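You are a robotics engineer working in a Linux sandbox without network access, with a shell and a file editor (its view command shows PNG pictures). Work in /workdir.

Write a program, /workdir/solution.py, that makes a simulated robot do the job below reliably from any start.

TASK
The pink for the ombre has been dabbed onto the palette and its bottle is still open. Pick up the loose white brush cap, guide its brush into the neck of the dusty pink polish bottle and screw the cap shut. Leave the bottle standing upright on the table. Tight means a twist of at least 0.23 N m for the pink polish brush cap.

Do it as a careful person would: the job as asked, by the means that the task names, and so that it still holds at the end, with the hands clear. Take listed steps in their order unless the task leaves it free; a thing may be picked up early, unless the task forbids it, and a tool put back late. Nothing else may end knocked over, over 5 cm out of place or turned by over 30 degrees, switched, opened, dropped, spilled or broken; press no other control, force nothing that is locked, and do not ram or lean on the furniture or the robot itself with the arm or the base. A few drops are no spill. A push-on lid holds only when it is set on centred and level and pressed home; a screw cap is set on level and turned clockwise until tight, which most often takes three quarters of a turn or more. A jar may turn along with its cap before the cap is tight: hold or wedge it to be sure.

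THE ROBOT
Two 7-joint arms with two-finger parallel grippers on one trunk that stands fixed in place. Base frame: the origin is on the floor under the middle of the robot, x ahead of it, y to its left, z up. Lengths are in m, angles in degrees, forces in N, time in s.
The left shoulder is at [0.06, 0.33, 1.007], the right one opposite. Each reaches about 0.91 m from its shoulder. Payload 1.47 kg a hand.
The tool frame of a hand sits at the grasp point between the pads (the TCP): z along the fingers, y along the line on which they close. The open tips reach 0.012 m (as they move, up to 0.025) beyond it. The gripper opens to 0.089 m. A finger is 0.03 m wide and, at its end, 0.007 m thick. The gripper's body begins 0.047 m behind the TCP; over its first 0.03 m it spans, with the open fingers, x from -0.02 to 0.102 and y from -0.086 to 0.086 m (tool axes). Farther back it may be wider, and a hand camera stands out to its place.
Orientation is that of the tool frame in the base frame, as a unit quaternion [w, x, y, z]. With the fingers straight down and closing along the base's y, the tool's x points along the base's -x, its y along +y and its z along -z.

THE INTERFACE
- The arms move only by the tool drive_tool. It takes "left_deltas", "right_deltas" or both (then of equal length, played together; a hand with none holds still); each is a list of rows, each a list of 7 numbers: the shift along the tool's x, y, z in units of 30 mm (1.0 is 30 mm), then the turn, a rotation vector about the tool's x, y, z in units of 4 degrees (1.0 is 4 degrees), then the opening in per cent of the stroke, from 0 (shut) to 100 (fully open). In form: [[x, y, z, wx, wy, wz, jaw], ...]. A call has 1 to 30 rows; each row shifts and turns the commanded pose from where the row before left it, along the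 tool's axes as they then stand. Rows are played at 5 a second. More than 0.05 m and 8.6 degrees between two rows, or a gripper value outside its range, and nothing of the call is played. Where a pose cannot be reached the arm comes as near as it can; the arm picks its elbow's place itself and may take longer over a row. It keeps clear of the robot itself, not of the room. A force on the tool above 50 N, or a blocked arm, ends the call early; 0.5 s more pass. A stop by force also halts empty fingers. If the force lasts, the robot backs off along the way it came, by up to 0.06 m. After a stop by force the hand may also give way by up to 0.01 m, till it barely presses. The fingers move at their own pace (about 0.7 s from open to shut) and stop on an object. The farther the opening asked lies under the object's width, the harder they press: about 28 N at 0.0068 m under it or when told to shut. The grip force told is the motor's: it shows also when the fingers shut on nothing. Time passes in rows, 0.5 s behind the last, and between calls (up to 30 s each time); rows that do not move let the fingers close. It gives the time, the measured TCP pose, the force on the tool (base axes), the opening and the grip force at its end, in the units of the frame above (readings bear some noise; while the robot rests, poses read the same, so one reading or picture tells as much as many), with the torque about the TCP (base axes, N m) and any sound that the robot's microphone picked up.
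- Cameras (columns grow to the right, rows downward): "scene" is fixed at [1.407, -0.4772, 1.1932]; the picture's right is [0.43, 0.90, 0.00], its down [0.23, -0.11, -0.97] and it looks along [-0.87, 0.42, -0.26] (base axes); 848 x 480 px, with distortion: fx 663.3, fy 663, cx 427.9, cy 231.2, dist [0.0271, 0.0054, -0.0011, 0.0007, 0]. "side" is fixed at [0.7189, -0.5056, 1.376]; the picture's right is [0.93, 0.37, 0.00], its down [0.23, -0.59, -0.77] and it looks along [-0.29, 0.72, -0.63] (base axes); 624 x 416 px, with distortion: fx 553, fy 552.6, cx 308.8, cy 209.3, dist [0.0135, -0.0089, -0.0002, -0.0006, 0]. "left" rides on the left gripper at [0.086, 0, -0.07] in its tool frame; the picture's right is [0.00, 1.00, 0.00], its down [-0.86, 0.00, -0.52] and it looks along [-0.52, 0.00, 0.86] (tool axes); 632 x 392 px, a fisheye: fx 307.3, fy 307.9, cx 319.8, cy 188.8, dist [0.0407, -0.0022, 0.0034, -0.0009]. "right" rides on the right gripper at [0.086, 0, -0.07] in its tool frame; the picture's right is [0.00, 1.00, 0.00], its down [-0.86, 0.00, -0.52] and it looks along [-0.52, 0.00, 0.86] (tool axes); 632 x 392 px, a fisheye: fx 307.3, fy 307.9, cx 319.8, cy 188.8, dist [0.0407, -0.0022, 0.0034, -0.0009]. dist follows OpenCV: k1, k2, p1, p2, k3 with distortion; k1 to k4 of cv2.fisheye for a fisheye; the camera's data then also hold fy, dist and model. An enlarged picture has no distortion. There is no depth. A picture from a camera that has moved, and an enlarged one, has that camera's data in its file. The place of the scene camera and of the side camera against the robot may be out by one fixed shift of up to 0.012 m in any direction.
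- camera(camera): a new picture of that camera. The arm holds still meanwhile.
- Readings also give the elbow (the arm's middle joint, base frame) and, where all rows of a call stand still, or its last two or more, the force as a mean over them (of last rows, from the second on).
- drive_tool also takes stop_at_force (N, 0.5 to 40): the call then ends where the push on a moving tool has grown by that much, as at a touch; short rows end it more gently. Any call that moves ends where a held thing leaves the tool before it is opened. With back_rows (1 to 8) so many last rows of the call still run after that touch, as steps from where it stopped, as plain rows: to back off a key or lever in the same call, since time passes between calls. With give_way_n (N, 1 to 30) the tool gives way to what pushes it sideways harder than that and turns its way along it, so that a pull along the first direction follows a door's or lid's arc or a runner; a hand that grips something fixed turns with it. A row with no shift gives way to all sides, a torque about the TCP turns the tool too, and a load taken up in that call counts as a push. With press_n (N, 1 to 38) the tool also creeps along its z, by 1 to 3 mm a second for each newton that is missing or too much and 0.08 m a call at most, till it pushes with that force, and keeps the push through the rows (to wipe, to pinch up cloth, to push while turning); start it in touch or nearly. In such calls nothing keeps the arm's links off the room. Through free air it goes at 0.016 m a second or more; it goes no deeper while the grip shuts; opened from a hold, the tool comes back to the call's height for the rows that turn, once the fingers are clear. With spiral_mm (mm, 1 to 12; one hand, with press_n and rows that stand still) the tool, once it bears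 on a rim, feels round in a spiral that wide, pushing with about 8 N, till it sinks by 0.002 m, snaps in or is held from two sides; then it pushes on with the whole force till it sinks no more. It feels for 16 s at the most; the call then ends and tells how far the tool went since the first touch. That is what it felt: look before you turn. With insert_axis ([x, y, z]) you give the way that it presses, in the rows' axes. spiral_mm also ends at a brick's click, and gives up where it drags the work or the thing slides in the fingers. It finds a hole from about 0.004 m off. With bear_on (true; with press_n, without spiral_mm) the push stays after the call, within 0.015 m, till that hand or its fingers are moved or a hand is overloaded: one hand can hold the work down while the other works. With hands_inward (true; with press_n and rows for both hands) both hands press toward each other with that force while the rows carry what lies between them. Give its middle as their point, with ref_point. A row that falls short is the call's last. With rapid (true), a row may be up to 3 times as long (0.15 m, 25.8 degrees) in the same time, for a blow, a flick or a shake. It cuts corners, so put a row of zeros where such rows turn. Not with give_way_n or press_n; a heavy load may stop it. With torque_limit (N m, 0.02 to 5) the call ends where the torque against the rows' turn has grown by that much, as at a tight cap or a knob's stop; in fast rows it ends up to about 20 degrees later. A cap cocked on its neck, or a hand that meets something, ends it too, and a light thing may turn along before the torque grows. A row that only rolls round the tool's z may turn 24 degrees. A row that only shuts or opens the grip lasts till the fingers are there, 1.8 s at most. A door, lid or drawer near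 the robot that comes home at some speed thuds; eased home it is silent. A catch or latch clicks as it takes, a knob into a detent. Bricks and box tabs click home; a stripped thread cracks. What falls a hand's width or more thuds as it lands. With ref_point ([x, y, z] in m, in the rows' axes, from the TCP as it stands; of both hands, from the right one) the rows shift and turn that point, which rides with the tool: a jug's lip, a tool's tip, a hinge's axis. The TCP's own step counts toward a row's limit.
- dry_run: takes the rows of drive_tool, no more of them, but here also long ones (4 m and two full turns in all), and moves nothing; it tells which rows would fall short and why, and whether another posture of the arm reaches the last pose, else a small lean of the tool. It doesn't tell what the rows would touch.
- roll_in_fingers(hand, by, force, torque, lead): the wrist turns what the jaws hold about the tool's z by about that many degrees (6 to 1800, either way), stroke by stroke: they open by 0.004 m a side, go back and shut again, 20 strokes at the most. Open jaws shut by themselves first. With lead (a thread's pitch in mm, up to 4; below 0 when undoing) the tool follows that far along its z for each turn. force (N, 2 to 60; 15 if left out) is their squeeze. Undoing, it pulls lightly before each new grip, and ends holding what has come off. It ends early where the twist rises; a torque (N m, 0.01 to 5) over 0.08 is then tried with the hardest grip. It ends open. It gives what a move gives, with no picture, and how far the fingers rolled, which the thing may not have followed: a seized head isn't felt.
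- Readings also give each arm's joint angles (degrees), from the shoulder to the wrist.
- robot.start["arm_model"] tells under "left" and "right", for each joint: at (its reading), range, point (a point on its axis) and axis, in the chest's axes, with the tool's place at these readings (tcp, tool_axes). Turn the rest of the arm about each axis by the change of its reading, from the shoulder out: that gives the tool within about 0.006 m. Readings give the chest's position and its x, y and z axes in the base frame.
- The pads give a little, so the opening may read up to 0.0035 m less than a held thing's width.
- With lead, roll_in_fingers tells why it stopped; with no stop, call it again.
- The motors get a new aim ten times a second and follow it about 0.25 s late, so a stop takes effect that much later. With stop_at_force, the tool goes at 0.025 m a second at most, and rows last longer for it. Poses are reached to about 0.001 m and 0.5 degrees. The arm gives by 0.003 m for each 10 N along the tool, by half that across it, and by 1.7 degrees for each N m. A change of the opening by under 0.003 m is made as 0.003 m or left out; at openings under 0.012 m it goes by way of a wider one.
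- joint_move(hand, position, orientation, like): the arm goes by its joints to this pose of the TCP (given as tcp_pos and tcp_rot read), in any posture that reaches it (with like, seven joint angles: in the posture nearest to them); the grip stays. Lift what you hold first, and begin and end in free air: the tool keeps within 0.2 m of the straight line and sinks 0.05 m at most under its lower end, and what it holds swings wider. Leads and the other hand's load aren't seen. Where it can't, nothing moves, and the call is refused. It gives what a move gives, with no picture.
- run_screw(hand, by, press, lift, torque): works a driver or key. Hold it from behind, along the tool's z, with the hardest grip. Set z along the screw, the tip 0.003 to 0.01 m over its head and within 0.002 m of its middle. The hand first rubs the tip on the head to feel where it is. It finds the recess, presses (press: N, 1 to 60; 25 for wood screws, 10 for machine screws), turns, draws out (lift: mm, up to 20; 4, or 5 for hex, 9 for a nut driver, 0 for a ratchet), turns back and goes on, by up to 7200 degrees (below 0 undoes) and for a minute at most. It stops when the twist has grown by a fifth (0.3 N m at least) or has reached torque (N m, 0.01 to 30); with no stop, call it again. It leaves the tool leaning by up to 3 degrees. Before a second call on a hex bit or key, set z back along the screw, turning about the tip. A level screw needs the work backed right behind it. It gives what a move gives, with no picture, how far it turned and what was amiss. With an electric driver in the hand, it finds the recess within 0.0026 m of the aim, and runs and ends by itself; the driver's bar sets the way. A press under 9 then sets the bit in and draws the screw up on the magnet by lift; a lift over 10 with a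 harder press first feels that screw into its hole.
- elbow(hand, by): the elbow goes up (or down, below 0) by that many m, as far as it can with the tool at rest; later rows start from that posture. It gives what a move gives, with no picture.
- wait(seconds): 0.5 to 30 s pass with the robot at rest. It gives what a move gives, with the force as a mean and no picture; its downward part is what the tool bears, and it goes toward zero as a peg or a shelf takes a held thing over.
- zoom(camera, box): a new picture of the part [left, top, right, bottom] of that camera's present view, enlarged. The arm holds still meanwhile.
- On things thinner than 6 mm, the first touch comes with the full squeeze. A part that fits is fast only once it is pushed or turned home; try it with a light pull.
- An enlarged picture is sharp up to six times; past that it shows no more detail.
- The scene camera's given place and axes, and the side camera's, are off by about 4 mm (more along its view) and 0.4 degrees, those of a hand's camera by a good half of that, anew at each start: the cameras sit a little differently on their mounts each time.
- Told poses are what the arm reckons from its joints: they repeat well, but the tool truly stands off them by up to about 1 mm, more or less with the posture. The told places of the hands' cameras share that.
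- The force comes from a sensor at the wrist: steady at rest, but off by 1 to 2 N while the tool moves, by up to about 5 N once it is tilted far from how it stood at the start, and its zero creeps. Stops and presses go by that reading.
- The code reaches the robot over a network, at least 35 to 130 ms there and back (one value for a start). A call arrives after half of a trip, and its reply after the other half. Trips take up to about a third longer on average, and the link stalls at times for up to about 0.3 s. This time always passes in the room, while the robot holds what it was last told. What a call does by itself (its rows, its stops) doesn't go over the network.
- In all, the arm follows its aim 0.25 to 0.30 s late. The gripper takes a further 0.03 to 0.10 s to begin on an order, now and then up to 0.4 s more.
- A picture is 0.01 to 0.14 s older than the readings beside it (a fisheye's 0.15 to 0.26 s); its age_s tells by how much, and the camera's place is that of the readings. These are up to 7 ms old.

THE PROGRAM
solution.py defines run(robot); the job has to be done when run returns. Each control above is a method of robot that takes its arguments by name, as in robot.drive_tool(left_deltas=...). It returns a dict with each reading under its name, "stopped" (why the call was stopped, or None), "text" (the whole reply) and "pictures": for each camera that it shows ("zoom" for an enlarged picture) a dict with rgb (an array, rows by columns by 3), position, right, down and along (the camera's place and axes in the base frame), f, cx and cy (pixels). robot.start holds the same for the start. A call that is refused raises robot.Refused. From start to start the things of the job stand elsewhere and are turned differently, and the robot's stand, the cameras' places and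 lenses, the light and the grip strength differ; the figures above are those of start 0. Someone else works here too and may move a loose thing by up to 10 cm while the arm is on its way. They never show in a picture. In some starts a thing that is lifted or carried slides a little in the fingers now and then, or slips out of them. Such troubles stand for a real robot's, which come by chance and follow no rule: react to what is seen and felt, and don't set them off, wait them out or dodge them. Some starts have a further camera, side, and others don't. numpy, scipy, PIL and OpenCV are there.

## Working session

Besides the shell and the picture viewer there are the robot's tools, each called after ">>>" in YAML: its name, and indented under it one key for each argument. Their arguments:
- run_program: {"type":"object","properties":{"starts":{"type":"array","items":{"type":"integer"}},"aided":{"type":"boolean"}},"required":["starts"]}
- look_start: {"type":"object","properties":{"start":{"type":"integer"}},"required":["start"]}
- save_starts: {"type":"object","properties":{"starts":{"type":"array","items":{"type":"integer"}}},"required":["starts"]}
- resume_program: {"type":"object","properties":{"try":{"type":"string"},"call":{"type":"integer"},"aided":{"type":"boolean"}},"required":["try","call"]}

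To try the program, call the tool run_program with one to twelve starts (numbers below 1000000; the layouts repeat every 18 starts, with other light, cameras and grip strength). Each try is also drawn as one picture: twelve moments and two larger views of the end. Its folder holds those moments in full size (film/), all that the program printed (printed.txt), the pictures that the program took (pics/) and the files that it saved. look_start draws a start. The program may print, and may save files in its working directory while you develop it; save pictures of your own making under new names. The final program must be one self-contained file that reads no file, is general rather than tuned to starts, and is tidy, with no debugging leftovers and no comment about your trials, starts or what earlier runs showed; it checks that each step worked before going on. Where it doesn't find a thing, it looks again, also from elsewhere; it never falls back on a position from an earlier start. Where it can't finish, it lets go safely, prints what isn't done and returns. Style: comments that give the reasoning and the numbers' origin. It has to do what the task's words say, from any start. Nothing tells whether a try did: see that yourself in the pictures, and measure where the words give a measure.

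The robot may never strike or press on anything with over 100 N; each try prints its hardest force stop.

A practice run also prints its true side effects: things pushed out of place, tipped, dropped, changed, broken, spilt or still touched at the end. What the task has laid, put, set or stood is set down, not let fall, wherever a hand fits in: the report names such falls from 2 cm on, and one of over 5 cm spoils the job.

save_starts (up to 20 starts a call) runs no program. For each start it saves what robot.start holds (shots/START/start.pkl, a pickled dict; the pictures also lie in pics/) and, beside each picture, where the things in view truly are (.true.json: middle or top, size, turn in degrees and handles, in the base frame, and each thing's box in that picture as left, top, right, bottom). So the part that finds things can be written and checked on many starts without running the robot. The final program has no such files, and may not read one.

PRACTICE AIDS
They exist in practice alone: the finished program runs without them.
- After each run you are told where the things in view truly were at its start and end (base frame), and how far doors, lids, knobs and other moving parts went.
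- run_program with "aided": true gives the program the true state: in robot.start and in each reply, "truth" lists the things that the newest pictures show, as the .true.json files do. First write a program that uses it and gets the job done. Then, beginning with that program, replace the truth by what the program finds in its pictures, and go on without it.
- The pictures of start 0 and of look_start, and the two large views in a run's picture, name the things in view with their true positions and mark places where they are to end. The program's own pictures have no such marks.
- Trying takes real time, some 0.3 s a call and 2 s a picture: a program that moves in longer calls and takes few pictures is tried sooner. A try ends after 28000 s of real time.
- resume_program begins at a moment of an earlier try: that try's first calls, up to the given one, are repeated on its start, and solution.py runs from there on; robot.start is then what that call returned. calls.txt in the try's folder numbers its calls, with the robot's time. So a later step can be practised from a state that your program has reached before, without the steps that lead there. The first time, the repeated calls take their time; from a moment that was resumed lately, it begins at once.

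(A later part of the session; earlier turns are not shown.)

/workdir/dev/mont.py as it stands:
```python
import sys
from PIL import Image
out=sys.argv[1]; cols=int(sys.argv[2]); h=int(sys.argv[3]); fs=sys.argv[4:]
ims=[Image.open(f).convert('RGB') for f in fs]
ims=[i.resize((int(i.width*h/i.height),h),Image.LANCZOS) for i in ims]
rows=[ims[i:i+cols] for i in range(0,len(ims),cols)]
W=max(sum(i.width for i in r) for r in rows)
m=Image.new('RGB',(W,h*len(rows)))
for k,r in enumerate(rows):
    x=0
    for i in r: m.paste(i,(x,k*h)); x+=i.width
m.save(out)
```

>>> run_program:
  starts: [7,8,9,11,12,14,15,16,17,2]
  aided: true

```text
start 7: the program ran to its end; ended at 284 s after 230 calls; force stops 0; side effects: none; picture: runs/020_start7/film.png
truly, at the start (base frame, m): pink polish bottle middle [0.687, 0.221, 0.787], turned -64.0 degrees; pink polish brush cap middle [0.76, -0.165, 0.772], turned 90.0 degrees; dotting tool middle [0.773, 0.39, 0.764], turned 179.0 degrees; ombre sponge middle [0.82, -0.175, 0.768]; red nail tip middle [0.825, 0.244, 0.79], turned -170.0 degrees; liner brush middle [0.79, 0.395, 0.764], turned -178.0 degrees; acrylic palette middle [0.85, -0.046, 0.764], turned -82.0 degrees; tip stand middle [0.83, 0.245, 0.775], turned -170.0 degrees
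truly, at the end (base frame, m): pink polish bottle middle [0.686, 0.221, 0.787], turned -61.0 degrees; pink polish brush cap middle [0.686, 0.221, 0.803], turned 23.0 degrees; red nail tip middle [0.825, 0.244, 0.79], turned -170.0 degrees; tip stand middle [0.83, 0.245, 0.775], turned -170.0 degrees; dotting tool middle [0.773, 0.39, 0.764], turned 179.0 degrees; liner brush middle [0.79, 0.395, 0.764], turned -178.0 degrees; bare nail tip middle [0.895, 0.25, 0.79], turned 175.0 degrees; tip stand middle [0.9, 0.25, 0.775], turned 175.0 degrees; long timer button middle [0.99, 0.36, 0.865], slid to -0.0 (shut 0.0, open 0.003); gel pot lid middle [1.0, 0.24, 0.785], turned -80.0 degrees; ombre sponge middle [0.82, -0.175, 0.768]; sweater gel pot middle [1.0, 0.24, 0.774], turned -80.0 degrees; acrylic palette middle [0.85, -0.046, 0.764], turned -82.0 degrees; ombre nail tip middle [1.013, 0.152, 0.801], turned -176.0 degrees; purple gel nail tip middle [0.819, -0.524, 0.79], turned 170.0 degrees; bare nail tip middle [1.012, 0.119, 0.801], turned 178.0 degrees
truly, parts that move: filter drawer slides from 0 (shut) to 132 (open) mm: -0 at the start, -0 to -0 on the way, -0 at the end; medium timer button slides from 0 (shut) to 3 (open) mm: -0 at the start, -0 to -0 on the way, -0 at the end; collector switch slides from 0 (shut) to 16 (open) mm: 0 at the start, 0 to 0 on the way, 0 at the end; long timer button slides from 0 (shut) to 3 (open) mm: -0 at the start, -0 to -0 on the way, -0 at the end
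Not done: the left hand did not get hold of the bottle

start 8: the program ran to its end; ended at 201 s after 177 calls; force stops 0; side effects: none; picture: runs/020_start8/film.png
truly, at the start (base frame, m): pink polish bottle middle [0.569, -0.006, 0.787], turned -25.0 degrees; pink polish brush cap middle [0.71, -0.165, 0.772], turned 90.0 degrees
truly, at the end (base frame, m): pink polish bottle middle [0.57, -0.005, 0.787], turned -24.0 degrees; pink polish brush cap middle [0.57, -0.005, 0.803], turned -6.0 degrees; ombre sponge middle [0.77, -0.175, 0.768]; acrylic palette middle [0.8, -0.046, 0.764], turned -82.0 degrees; top gel brush cap middle [0.925, -0.155, 0.803], turned -82.0 degrees; top gel bottle middle [0.925, -0.155, 0.787], turned -82.0 degrees; red nail tip middle [0.775, 0.244, 0.79], turned -170.0 degrees; filter drawer middle [0.858, -0.37, 0.802], slid to -0.0 (shut 0.0, open 0.132); pleated filter middle [0.873, -0.37, 0.806], turned -90.0 degrees; tip stand middle [0.78, 0.245, 0.775], turned -170.0 degrees; pump dish middle [0.985, -0.205, 0.856], slid to -0.0 (shut 0.0, open 0.006); dust collector middle [0.885, -0.37, 0.793], turned -90.0 degrees; base gel brush cap middle [0.975, -0.085, 0.803], turned -102.0 degrees; dotting tool middle [0.723, 0.39, 0.764], turned 179.0 degrees; base gel bottle middle [0.975, -0.085, 0.787], turned -102.0 degrees; liner brush middle [0.74, 0.395, 0.764], turned -178.0 degrees
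truly, parts that move: filter drawer slides from 0 (shut) to 132 (open) mm: -0 at the start, -0 to -0 on the way, -0 at the end; pump dish slides from 0 (shut) to 6 (open) mm: -0 at the start, -0 to -0 on the way, -0 at the end
Done: the cap is tight and the bottle stands upright.

start 9: the program ran to its end; ended at 210 s after 171 calls; force stops 0; side effects: none; picture: runs/020_start9/film.png
truly, at the start (base frame, m): pink polish bottle middle [0.535, -0.07, 0.787], turned -163.0 degrees; pink polish brush cap middle [0.66, -0.165, 0.772], turned 90.0 degrees; ombre sponge middle [0.72, -0.175, 0.768]; acrylic palette middle [0.75, -0.046, 0.764], turned -82.0 degrees; filter drawer middle [0.808, -0.37, 0.802], slid to -0.0 (shut 0.0, open 0.132); pleated filter middle [0.823, -0.37, 0.806], turned -90.0 degrees
truly, at the end (base frame, m): pink polish bottle middle [0.533, -0.071, 0.787], turned -162.0 degrees; ombre sponge middle [0.72, -0.175, 0.768]; pink polish brush cap middle [0.533, -0.071, 0.803], turned -10.0 degrees; acrylic palette middle [0.75, -0.046, 0.764], turned -82.0 degrees; filter drawer middle [0.808, -0.37, 0.802], slid to -0.0 (shut 0.0, open 0.132); pleated filter middle [0.823, -0.37, 0.806], turned -90.0 degrees; top gel brush cap middle [0.875, -0.155, 0.803], turned -82.0 degrees; top gel bottle middle [0.875, -0.155, 0.787], turned -82.0 degrees; dust collector middle [0.835, -0.37, 0.793], turned -90.0 degrees; pump dish middle [0.935, -0.205, 0.856], slid to -0.0 (shut 0.0, open 0.006); pump head middle [0.935, -0.205, 0.807], turned -90.0 degrees; red nail tip middle [0.725, 0.244, 0.79], turned -170.0 degrees; remover pump bottle middle [0.935, -0.205, 0.802], turned -90.0 degrees; purple gel nail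 tip middle [0.719, -0.524, 0.79], turned 170.0 degrees; tip stand middle [0.73, 0.245, 0.775], turned -170.0 degrees; base gel brush cap middle [0.925, -0.085, 0.803], turned -102.0 degrees
truly, parts that move: filter drawer slides from 0 (shut) to 132 (open) mm: -0 at the start, -0 to -0 on the way, -0 at the end; collector switch slides from 0 (shut) to 16 (open) mm: 0 at the start, 0 to 0 on the way, 0 at the end; pump dish slides from 0 (shut) to 6 (open) mm: -0 at the start, -0 to -0 on the way, -0 at the end; sanding band turns from 0 (shut) to 360 (open) degrees: -0 at the start, -0 to -0 on the way, -0 at the end
Done: the cap is tight and the bottle stands upright.

start 11: the program ran to its end; ended at 244 s after 245 calls; force stops 0; side effects: none; picture: runs/020_start11/film.png
truly, at the start (base frame, m): pink polish bottle middle [0.695, 0.155, 0.787], turned 135.0 degrees; pink polish brush cap middle [0.71, -0.165, 0.772], turned 90.0 degrees; ombre sponge middle [0.77, -0.175, 0.768]
truly, at the end (base frame, m): pink polish bottle middle [0.694, 0.156, 0.787], turned 140.0 degrees; pink polish brush cap middle [0.694, 0.156, 0.803], turned 18.0 degrees; red nail tip middle [0.775, 0.244, 0.79], turned -170.0 degrees; tip stand middle [0.78, 0.245, 0.775], turned -170.0 degrees; bare nail tip middle [0.845, 0.25, 0.79], turned 175.0 degrees; tip stand middle [0.85, 0.25, 0.775], turned 175.0 degrees; dotting tool middle [0.723, 0.39, 0.764], turned 179.0 degrees; liner brush middle [0.74, 0.395, 0.764], turned -178.0 degrees; gel pot lid middle [0.95, 0.24, 0.785], turned -80.0 degrees; acrylic palette middle [0.8, -0.046, 0.764], turned -82.0 degrees; ombre sponge middle [0.77, -0.175, 0.768]; sweater gel pot middle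 [0.95, 0.24, 0.774], turned -80.0 degrees; long timer button middle [0.94, 0.36, 0.865], slid to -0.0 (shut 0.0, open 0.003); ombre nail tip middle [0.963, 0.152, 0.801], turned -176.0 degrees; bare nail tip middle [0.962, 0.119, 0.801], turned 178.0 degrees; tip stand middle [0.968, 0.153, 0.785], turned -176.0 degrees
truly, parts that move: filter drawer slides from 0 (shut) to 132 (open) mm: -0 at the start, -0 to -0 on the way, -0 at the end; collector switch slides from 0 (shut) to 16 (open) mm: 0 at the start, 0 to 0 on the way, 0 at the end; pump dish slides from 0 (shut) to 6 (open) mm: -0 at the start, -0 to -0 on the way, -0 at the end; long timer button slides from 0 (shut) to 3 (open) mm: -0 at the start, -0 to -0 on the way, -0 at the end
Not done: the left hand did not get hold of the bottle

start 12: the program ran to its end; ended at 263 s after 227 calls; force stops 0; side effects: none; picture: runs/020_start12/film.png
truly, at the start (base frame, m): pink polish bottle middle [0.697, 0.242, 0.787], turned -66.0 degrees; pink polish brush cap middle [0.71, -0.165, 0.772], turned 90.0 degrees; ombre sponge middle [0.77, -0.175, 0.768]; acrylic palette middle [0.8, -0.046, 0.764], turned -82.0 degrees
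truly, at the end (base frame, m): pink polish bottle middle [0.696, 0.242, 0.787], turned -62.0 degrees; pink polish brush cap middle [0.696, 0.242, 0.803], turned 25.0 degrees; red nail tip middle [0.775, 0.244, 0.79], turned -170.0 degrees; tip stand middle [0.78, 0.245, 0.775], turned -170.0 degrees; dotting tool middle [0.723, 0.39, 0.764], turned 179.0 degrees; bare nail tip middle [0.845, 0.25, 0.79], turned 175.0 degrees; liner brush middle [0.74, 0.395, 0.764], turned -178.0 degrees; tip stand middle [0.85, 0.25, 0.775], turned 175.0 degrees; long timer button middle [0.94, 0.36, 0.865], slid to -0.0 (shut 0.0, open 0.003); gel pot lid middle [0.95, 0.24, 0.785], turned -80.0 degrees; sweater gel pot middle [0.95, 0.24, 0.774], turned -80.0 degrees; ombre sponge middle [0.77, -0.175, 0.768]; medium timer button middle [0.94, 0.448, 0.865], slid to -0.0 (shut 0.0, open 0.003); ombre nail tip middle [0.963, 0.152, 0.801], turned -176.0 degrees; tip stand middle [0.968, 0.153, 0.785], turned -176.0 degrees; bare nail tip middle [0.962, 0.119, 0.801], turned 178.0 degrees
truly, parts that move: filter drawer slides from 0 (shut) to 132 (open) mm: -0 at the start, -0 to -0 on the way, -0 at the end; long timer button slides from 0 (shut) to 3 (open) mm: -0 at the start, -0 to -0 on the way, -0 at the end; medium timer button slides from 0 (shut) to 3 (open) mm: -0 at the start, -0 to -0 on the way, -0 at the end; pump dish slides from 0 (shut) to 6 (open) mm: -0 at the start, -0 to -0 on the way, -0 at the end
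Not done: the left hand did not get hold of the bottle

start 14: the program ran to its end; ended at 254 s after 230 calls; force stops 0; side effects: none; picture: runs/020_start14/film.png
truly, at the start (base frame, m): pink polish bottle middle [0.669, 0.042, 0.787], turned -155.0 degrees
truly, at the end (base frame, m): pink polish bottle middle [0.669, 0.044, 0.787], turned -153.0 degrees; pink polish brush cap middle [0.669, 0.044, 0.803], turned 9.0 degrees; acrylic palette middle [0.85, 0.004, 0.764], turned -82.0 degrees; ombre sponge middle [0.82, -0.125, 0.768]; red nail tip middle [0.825, 0.294, 0.79], turned -170.0 degrees; tip stand middle [0.83, 0.295, 0.775], turned -170.0 degrees; purple gel nail tip middle [0.819, -0.474, 0.79], turned 170.0 degrees; bare nail tip middle [0.895, 0.3, 0.79], turned 175.0 degrees; tip stand middle [0.9, 0.3, 0.775], turned 175.0 degrees; tip stand middle [0.825, -0.475, 0.775], turned 170.0 degrees; top gel brush cap middle [0.975, -0.105, 0.803], turned -82.0 degrees; bare nail tip middle [1.013, 0.067, 0.801], turned 175.0 degrees; bare nail tip middle [1.012, 0.101, 0.801], turned -177.0 degrees; bare nail tip middle [1.012, 0.135, 0.801], turned -179.0 degrees; filter drawer middle [0.908, -0.32, 0.802], slid to -0.0 (shut 0.0, open 0.132); tip stand middle [1.018, 0.067, 0.785], turned 175.0 degrees
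truly, parts that move: filter drawer slides from 0 (shut) to 132 (open) mm: -0 at the start, -0 to -0 on the way, -0 at the end; collector fan turns from 0 (shut) to 360 (open) degrees: 0 at the start, 0 to 0 on the way, 0 at the end
Not done: the left hand did not get hold of the bottle

start 15: the program ran to its end; ended at 205 s after 179 calls; force stops 0; side effects: none; picture: runs/020_start15/film.png
truly, at the start (base frame, m): pink polish bottle middle [0.527, -0.02, 0.787], turned 48.0 degrees; red nail tip middle [0.775, 0.244, 0.79], turned -170.0 degrees; tip stand middle [0.78, 0.245, 0.775], turned -170.0 degrees
truly, at the end (base frame, m): pink polish bottle middle [0.529, -0.02, 0.787], turned 53.0 degrees; pink polish brush cap middle [0.529, -0.02, 0.803], turned -5.0 degrees; ombre sponge middle [0.77, -0.175, 0.768]; acrylic palette middle [0.8, -0.046, 0.764], turned -82.0 degrees; top gel brush cap middle [0.925, -0.155, 0.803], turned -82.0 degrees; filter drawer middle [0.858, -0.37, 0.802], slid to -0.0 (shut 0.0, open 0.132); top gel bottle middle [0.925, -0.155, 0.787], turned -82.0 degrees; pleated filter middle [0.873, -0.37, 0.806], turned -90.0 degrees; red nail tip middle [0.775, 0.244, 0.79], turned -170.0 degrees; dust collector middle [0.885, -0.37, 0.793], turned -90.0 degrees; pump head middle [0.985, -0.205, 0.807], turned -90.0 degrees; base gel brush cap middle [0.975, -0.085, 0.803], turned -102.0 degrees; tip stand middle [0.78, 0.245, 0.775], turned -170.0 degrees; remover pump bottle middle [0.985, -0.205, 0.802], turned -90.0 degrees; base gel bottle middle [0.975, -0.085, 0.787], turned -102.0 degrees; purple gel nail tip middle [0.769, -0.524, 0.79], turned 170.0 degrees
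truly, parts that move: filter drawer slides from 0 (shut) to 132 (open) mm: -0 at the start, -0 to -0 on the way, -0 at the end; pump dish slides from 0 (shut) to 6 (open) mm: -0 at the start, -0 to -0 on the way, -0 at the end
Done: the cap is tight and the bottle stands upright.

start 16: the program ran to its end; ended at 203 s after 172 calls; force stops 0; side effects: none; picture: runs/020_start16/film.png
truly, at the start (base frame, m): pink polish bottle middle [0.612, -0.051, 0.787], turned -53.0 degrees; pink polish brush cap middle [0.76, -0.165, 0.772], turned 90.0 degrees; red nail tip middle [0.825, 0.244, 0.79], turned -170.0 degrees; tip stand middle [0.83, 0.245, 0.775], turned -170.0 degrees; dotting tool middle [0.773, 0.39, 0.764], turned 179.0 degrees; ombre sponge middle [0.82, -0.175, 0.768]
truly, at the end (base frame, m): pink polish bottle middle [0.61, -0.052, 0.787], turned -50.0 degrees; pink polish brush cap middle [0.61, -0.052, 0.803], turned -4.0 degrees; ombre sponge middle [0.82, -0.175, 0.768]; acrylic palette middle [0.85, -0.046, 0.764], turned -82.0 degrees; filter drawer middle [0.908, -0.37, 0.802], slid to -0.0 (shut 0.0, open 0.132); red nail tip middle [0.825, 0.244, 0.79], turned -170.0 degrees; pleated filter middle [0.923, -0.37, 0.806], turned -90.0 degrees; top gel brush cap middle [0.975, -0.155, 0.803], turned -82.0 degrees; tip stand middle [0.83, 0.245, 0.775], turned -170.0 degrees; top gel bottle middle [0.975, -0.155, 0.787], turned -82.0 degrees; dust collector middle [0.935, -0.37, 0.793], turned -90.0 degrees; purple gel nail tip middle [0.819, -0.524, 0.79], turned 170.0 degrees; tip stand middle [0.825, -0.525, 0.775], turned 170.0 degrees; dotting tool middle [0.773, 0.39, 0.764], turned 179.0 degrees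; bare nail tip middle [0.895, 0.25, 0.79], turned 175.0 degrees; tip stand middle [0.9, 0.25, 0.775], turned 175.0 degrees
truly, parts that move: filter drawer slides from 0 (shut) to 132 (open) mm: -0 at the start, -0 to -0 on the way, -0 at the end; pump dish slides from 0 (shut) to 6 (open) mm: -0 at the start, -0 to -0 on the way, -0 at the end; collector switch slides from 0 (shut) to 16 (open) mm: 0 at the start, 0 to 0 on the way, 0 at the end
Done: the cap is tight and the bottle stands upright.

start 17: the program ran to its end; ended at 208 s after 171 calls; force stops 0; side effects: none; picture: runs/020_start17/film.png
truly, at the start (base frame, m): pink polish bottle middle [0.555, 0.033, 0.787], turned 107.0 degrees; pink polish brush cap middle [0.71, -0.215, 0.772], turned 90.0 degrees; red nail tip middle [0.775, 0.194, 0.79], turned -170.0 degrees; ombre sponge middle [0.77, -0.225, 0.768]
truly, at the end (base frame, m): pink polish bottle middle [0.553, 0.032, 0.787], turned 102.0 degrees; pink polish brush cap middle [0.553, 0.032, 0.803], turned -4.0 degrees; acrylic palette middle [0.8, -0.096, 0.764], turned -82.0 degrees; ombre sponge middle [0.77, -0.225, 0.768]; top gel brush cap middle [0.925, -0.205, 0.803], turned -82.0 degrees; red nail tip middle [0.775, 0.194, 0.79], turned -170.0 degrees; dotting tool middle [0.723, 0.34, 0.764], turned 179.0 degrees; tip stand middle [0.78, 0.195, 0.775], turned -170.0 degrees; liner brush middle [0.74, 0.345, 0.764], turned -178.0 degrees; bare nail tip middle [0.962, -0.033, 0.801], turned 175.0 degrees; bare nail tip middle [0.962, 0.001, 0.801], turned -177.0 degrees; tip stand middle [0.968, -0.033, 0.785], turned 175.0 degrees; tip stand middle [0.968, 0.001, 0.785], turned -177.0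 degrees; bare nail tip middle [0.962, 0.035, 0.801], turned -179.0 degrees; filter drawer middle [0.858, -0.42, 0.802], slid to -0.0 (shut 0.0, open 0.132); tip stand middle [0.968, 0.035, 0.785], turned -179.0 degrees
truly, parts that move: filter drawer slides from 0 (shut) to 132 (open) mm: -0 at the start, -0 to -0 on the way, -0 at the end; collector switch slides from 0 (shut) to 16 (open) mm: 0 at the start, 0 to 0 on the way, 0 at the end; pump dish slides from 0 (shut) to 6 (open) mm: -0 at the start, -0 to -0 on the way, -0 at the end
Done: the cap is tight and the bottle stands upright.

start 2: the program ran to its end; ended at 248 s after 241 calls; force stops 0; side effects: none; picture: runs/020_start2/film.png
truly, at the start (base frame, m): pink polish bottle middle [0.809, 0.013, 0.787], turned 57.0 degrees; pink polish brush cap middle [0.66, -0.215, 0.772], turned 90.0 degrees; red nail tip middle [0.725, 0.194, 0.79], turned -170.0 degrees; dotting tool middle [0.673, 0.34, 0.764], turned 179.0 degrees; ombre sponge middle [0.72, -0.225, 0.768]; tip stand middle [0.73, 0.195, 0.775], turned -170.0 degrees; liner brush middle [0.69, 0.345, 0.764], turned -178.0 degrees
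truly, at the end (base frame, m): pink polish bottle middle [0.807, 0.012, 0.787], turned 58.0 degrees; pink polish brush cap middle [0.807, 0.012, 0.803], turned 6.0 degrees; red nail tip middle [0.725, 0.194, 0.79], turned -170.0 degrees; bare nail tip middle [0.795, 0.2, 0.79], turned 175.0 degrees; tip stand middle [0.73, 0.195, 0.775], turned -170.0 degrees; tip stand middle [0.8, 0.2, 0.775], turned 175.0 degrees; ombre nail tip middle [0.913, 0.102, 0.801], turned -176.0 degrees; bare nail tip middle [0.912, 0.069, 0.801], turned 178.0 degrees; bare nail tip middle [0.912, 0.035, 0.801], turned -179.0 degrees; tip stand middle [0.918, 0.103, 0.785], turned -176.0 degrees; tip stand middle [0.918, 0.069, 0.785], turned 178.0 degrees; bare nail tip middle [0.912, 0.001, 0.801], turned -177.0 degrees; gel pot lid middle [0.9, 0.19, 0.785], turned -80.0 degrees; tip stand middle [0.918, 0.035, 0.785], turned -179.0 degrees; stand rail middle [0.918, 0.035, 0.765], turned -90.0 degrees; sweater gel pot middle [0.9, 0.19, 0.774], turned -80.0 degrees
truly, parts that move: filter drawer slides from 0 (shut) to 132 (open) mm: -0 at the start, -0 to -0 on the way, -0 at the end; pump dish slides from 0 (shut) to 6 (open) mm: -0 at the start, -0 to -0 on the way, -0 at the end; collector switch slides from 0 (shut) to 16 (open) mm: 0 at the start, 0 to 0 on the way, 0 at the end; long timer button slides from 0 (shut) to 3 (open) mm: -0 at the start, -0 to -0 on the way, -0 at the end
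Not done: the left hand did not get hold of the bottle
```

```bash
cd /workdir; python3 dev/sum.py 020 | cut -c1-330; awk '/^< close_bottle/,0' runs/020_start7/dev.log | grep -v "  #.* t=" | cut -c1-150 | head -24; ls runs/020_start7/pics/*zoom.png | tail -22 | head -6
```

```text
020_start11 t=243.4 g=28 take_bottle=2 search_bottle=8 carry_bottle=2 aim_brush=2
    misfit [1.2, 2.9, 4.9, 1.0, 1.8, 2.0] depth [(1.8, 8.6)] went [[0.5, 0.9, -6.4]] Frange [3.7 2.4 2.4] early max 0.07 peak 0.329 ['447 0.3286644493581473 2'] ['Not done: the left hand did not get hold of the bottle'] ['the left hand did not get hold of the bottle']
020_start12 t=263.0 g=28 take_bottle=2 carry_bottle=2
    misfit [0.8, 1.5, 1.6] depth [(-0.1, 6.8)] went [[-1.9, 3.2, -6.6]] Frange [5.  2.2 1. ] early max 0.08 peak 0.349 ['441 0.3486436225876594 2'] ['Not done: the left hand did not get hold of the bottle'] ['the left hand did not get hold of the bottle']
020_start14 t=254.3 g=27 take_bottle=2 search_bottle=2 carry_bottle=2
    misfit [0.7, 2.5, 2.3] depth [(1.5, 8.4)] went [[-1.3, 1.5, -6.8]] Frange [3.9 2.1 0.9] early max 0.05 peak 0.312 ['441 0.3008360647001114 2'] ['Not done: the left hand did not get hold of the bottle'] ['the left hand did not get hold of the bottle']
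020_start15 t=204.7 g=28 
    misfit [1.1, 1.2, 1.1] depth [(1.1, 7.8)] went [[0.6, 1.1, -6.6]] Frange [2.8 1.7 1.3] early max 0.1 peak 0.334 ['447 0.3342261286060282 2'] [] []
020_start16 t=203.1 g=28 
    misfit [0.7, 3.2, 3.6] depth [(-1.3, 5.6)] went [[-0.1, 1.5, -6.6]] Frange [4.6 4.6 3.6] early max 0.08 peak 0.312 ['444 0.3120778824350894 2'] [] []
020_start17 t=208.0 g=28 
    misfit [0.7, 2.0, 1.7] depth [(7.3, 7.3)] went [[0.0, 1.8, -0.2]] Frange [2.3 2.9 0.6] early max 0.06 peak 0.317 ['447 0.31690404496583163 2'] [] []
020_start2 t=247.5 g=28 take_bottle=2 search_bottle=8 carry_bottle=2
    misfit [0.8, 1.4, 2.9] depth [(-1.8, 4.8)] went [[-1.0, 2.5, -6.8]] Frange [3.1 2.4 2. ] early max 0.08 peak 0.438 ['456 0.43817825708256974 2'] ['Not done: the left hand did not get hold of the bottle'] ['the left hand did not get hold of the bottle']
020_start7 t=284.0 g=23 take_bottle=2 carry_bottle=2
    misfit [1.4, 1.8, 2.4] depth [(7.2, 7.5)] went [[-0.6, 1.0, -0.2]] Frange [3.7 2.7 2. ] early max 0.06 peak 0.355 ['456 0.3546989181231785 2'] ['Not done: the left hand did not get hold of the bottle'] ['the left hand did not get hold of the bottle']
020_start8 t=201.4 g=28 
    misfit [1.5, 2.5, 2.5] depth [(-1.5, 5.3)] went [[-1.0, 1.6, -6.9]] Frange [5.2 2.5 0.8] early max 0.07 peak 0.408 ['447 0.3347349981162364 2'] [] []
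020_start9 t=209.9 g=28 
    misfit [0.7, 0.9, 2.3] depth [(2.2, 8.5)] went [[-0.4, 1.8, -6.5]] Frange [4.1 2.7 1.1] early max 0.08 peak 0.367 ['447 0.3222441749117826 2'] [] []
< close_bottle None foot [0.6299 0.039  0.76  ]
> hold_bottle [0.6878 0.2191 0.76  ]
> carry_bottle [0.6878 0.2191 0.76  ]
< carry_bottle None foot [0.6876 0.2198 0.76  ]
> close_on_bottle
> see_bottle 0.04
  #182 zoom left bottle=[0.686, 0.221, 0.787] yaw -61.0 tilt 0 cap=[0.686, 0.221, 0.803] yaw 23.0 tilt 0
< see_bottle None foot [0.6876 0.2198 0.76  ]
< close_on_bottle False foot [0.6876 0.2198 0.76  ]
> leave_bottle
< leave_bottle None foot [0.6876 0.2198 0.76  ]
> take_bottle
> park right
< park None foot [0.6876 0.2198 0.76  ]
> see_bottle 0.13
  #190 zoom left bottle=[0.686, 0.221, 0.787] yaw -61.0 tilt 0 cap=[0.686, 0.221, 0.803] yaw 23.0 tilt 0
< see_bottle [0.6905 0.2187 0.7468] foot [0.6876 0.2198 0.76  ]
> see_bottle 0.045
  #192 zoom left bottle=[0.686, 0.221, 0.787] yaw -61.0 tilt 0 cap=[0.686, 0.221, 0.803] yaw 23.0 tilt 0
< see_bottle None foot [0.6905 0.2187 0.7468]
> see_bottle 0.13
  #195 zoom left bottle=[0.686, 0.221, 0.787] yaw -61.0 tilt 0 cap=[0.686, 0.221, 0.803] yaw 23.0 tilt 0
< see_bottle [0.6927 0.2172 0.7436] foot [0.6905 0.2187 0.7468]
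> see_bottle 0.045
runs/020_start7/pics/048_zoom.png
runs/020_start7/pics/050_zoom.png
runs/020_start7/pics/051_zoom.png
runs/020_start7/pics/054_zoom.png
runs/020_start7/pics/055_zoom.png
runs/020_start7/pics/212_zoom.png
```

```bash
cd /workdir; F=""; for s in 7 11 12; do a=$(grep -A3 "^< carry_bottle" runs/020_start$s/dev.log | grep zoom | tail -1 | sed 's/ *#\([0-9]*\) .*/\1/'); P=($(ls runs/020_start$s/pics/*zoom.png | awk -F/ '{n=substr($4,1,3)+0; if(n>150) print}')); F="$F ${P[0]} ${P[1]} ${P[2]}"; done; echo $F; python3 dev/mont.py /tmp/m.png 3 400 $F
```

```text
runs/020_start7/pics/212_zoom.png runs/020_start7/pics/222_zoom.png runs/020_start7/pics/224_zoom.png runs/020_start11/pics/221_zoom.png runs/020_start11/pics/231_zoom.png runs/020_start11/pics/237_zoom.png runs/020_start12/pics/211_zoom.png runs/020_start12/pics/220_zoom.png runs/020_start12/pics/222_zoom.png
```

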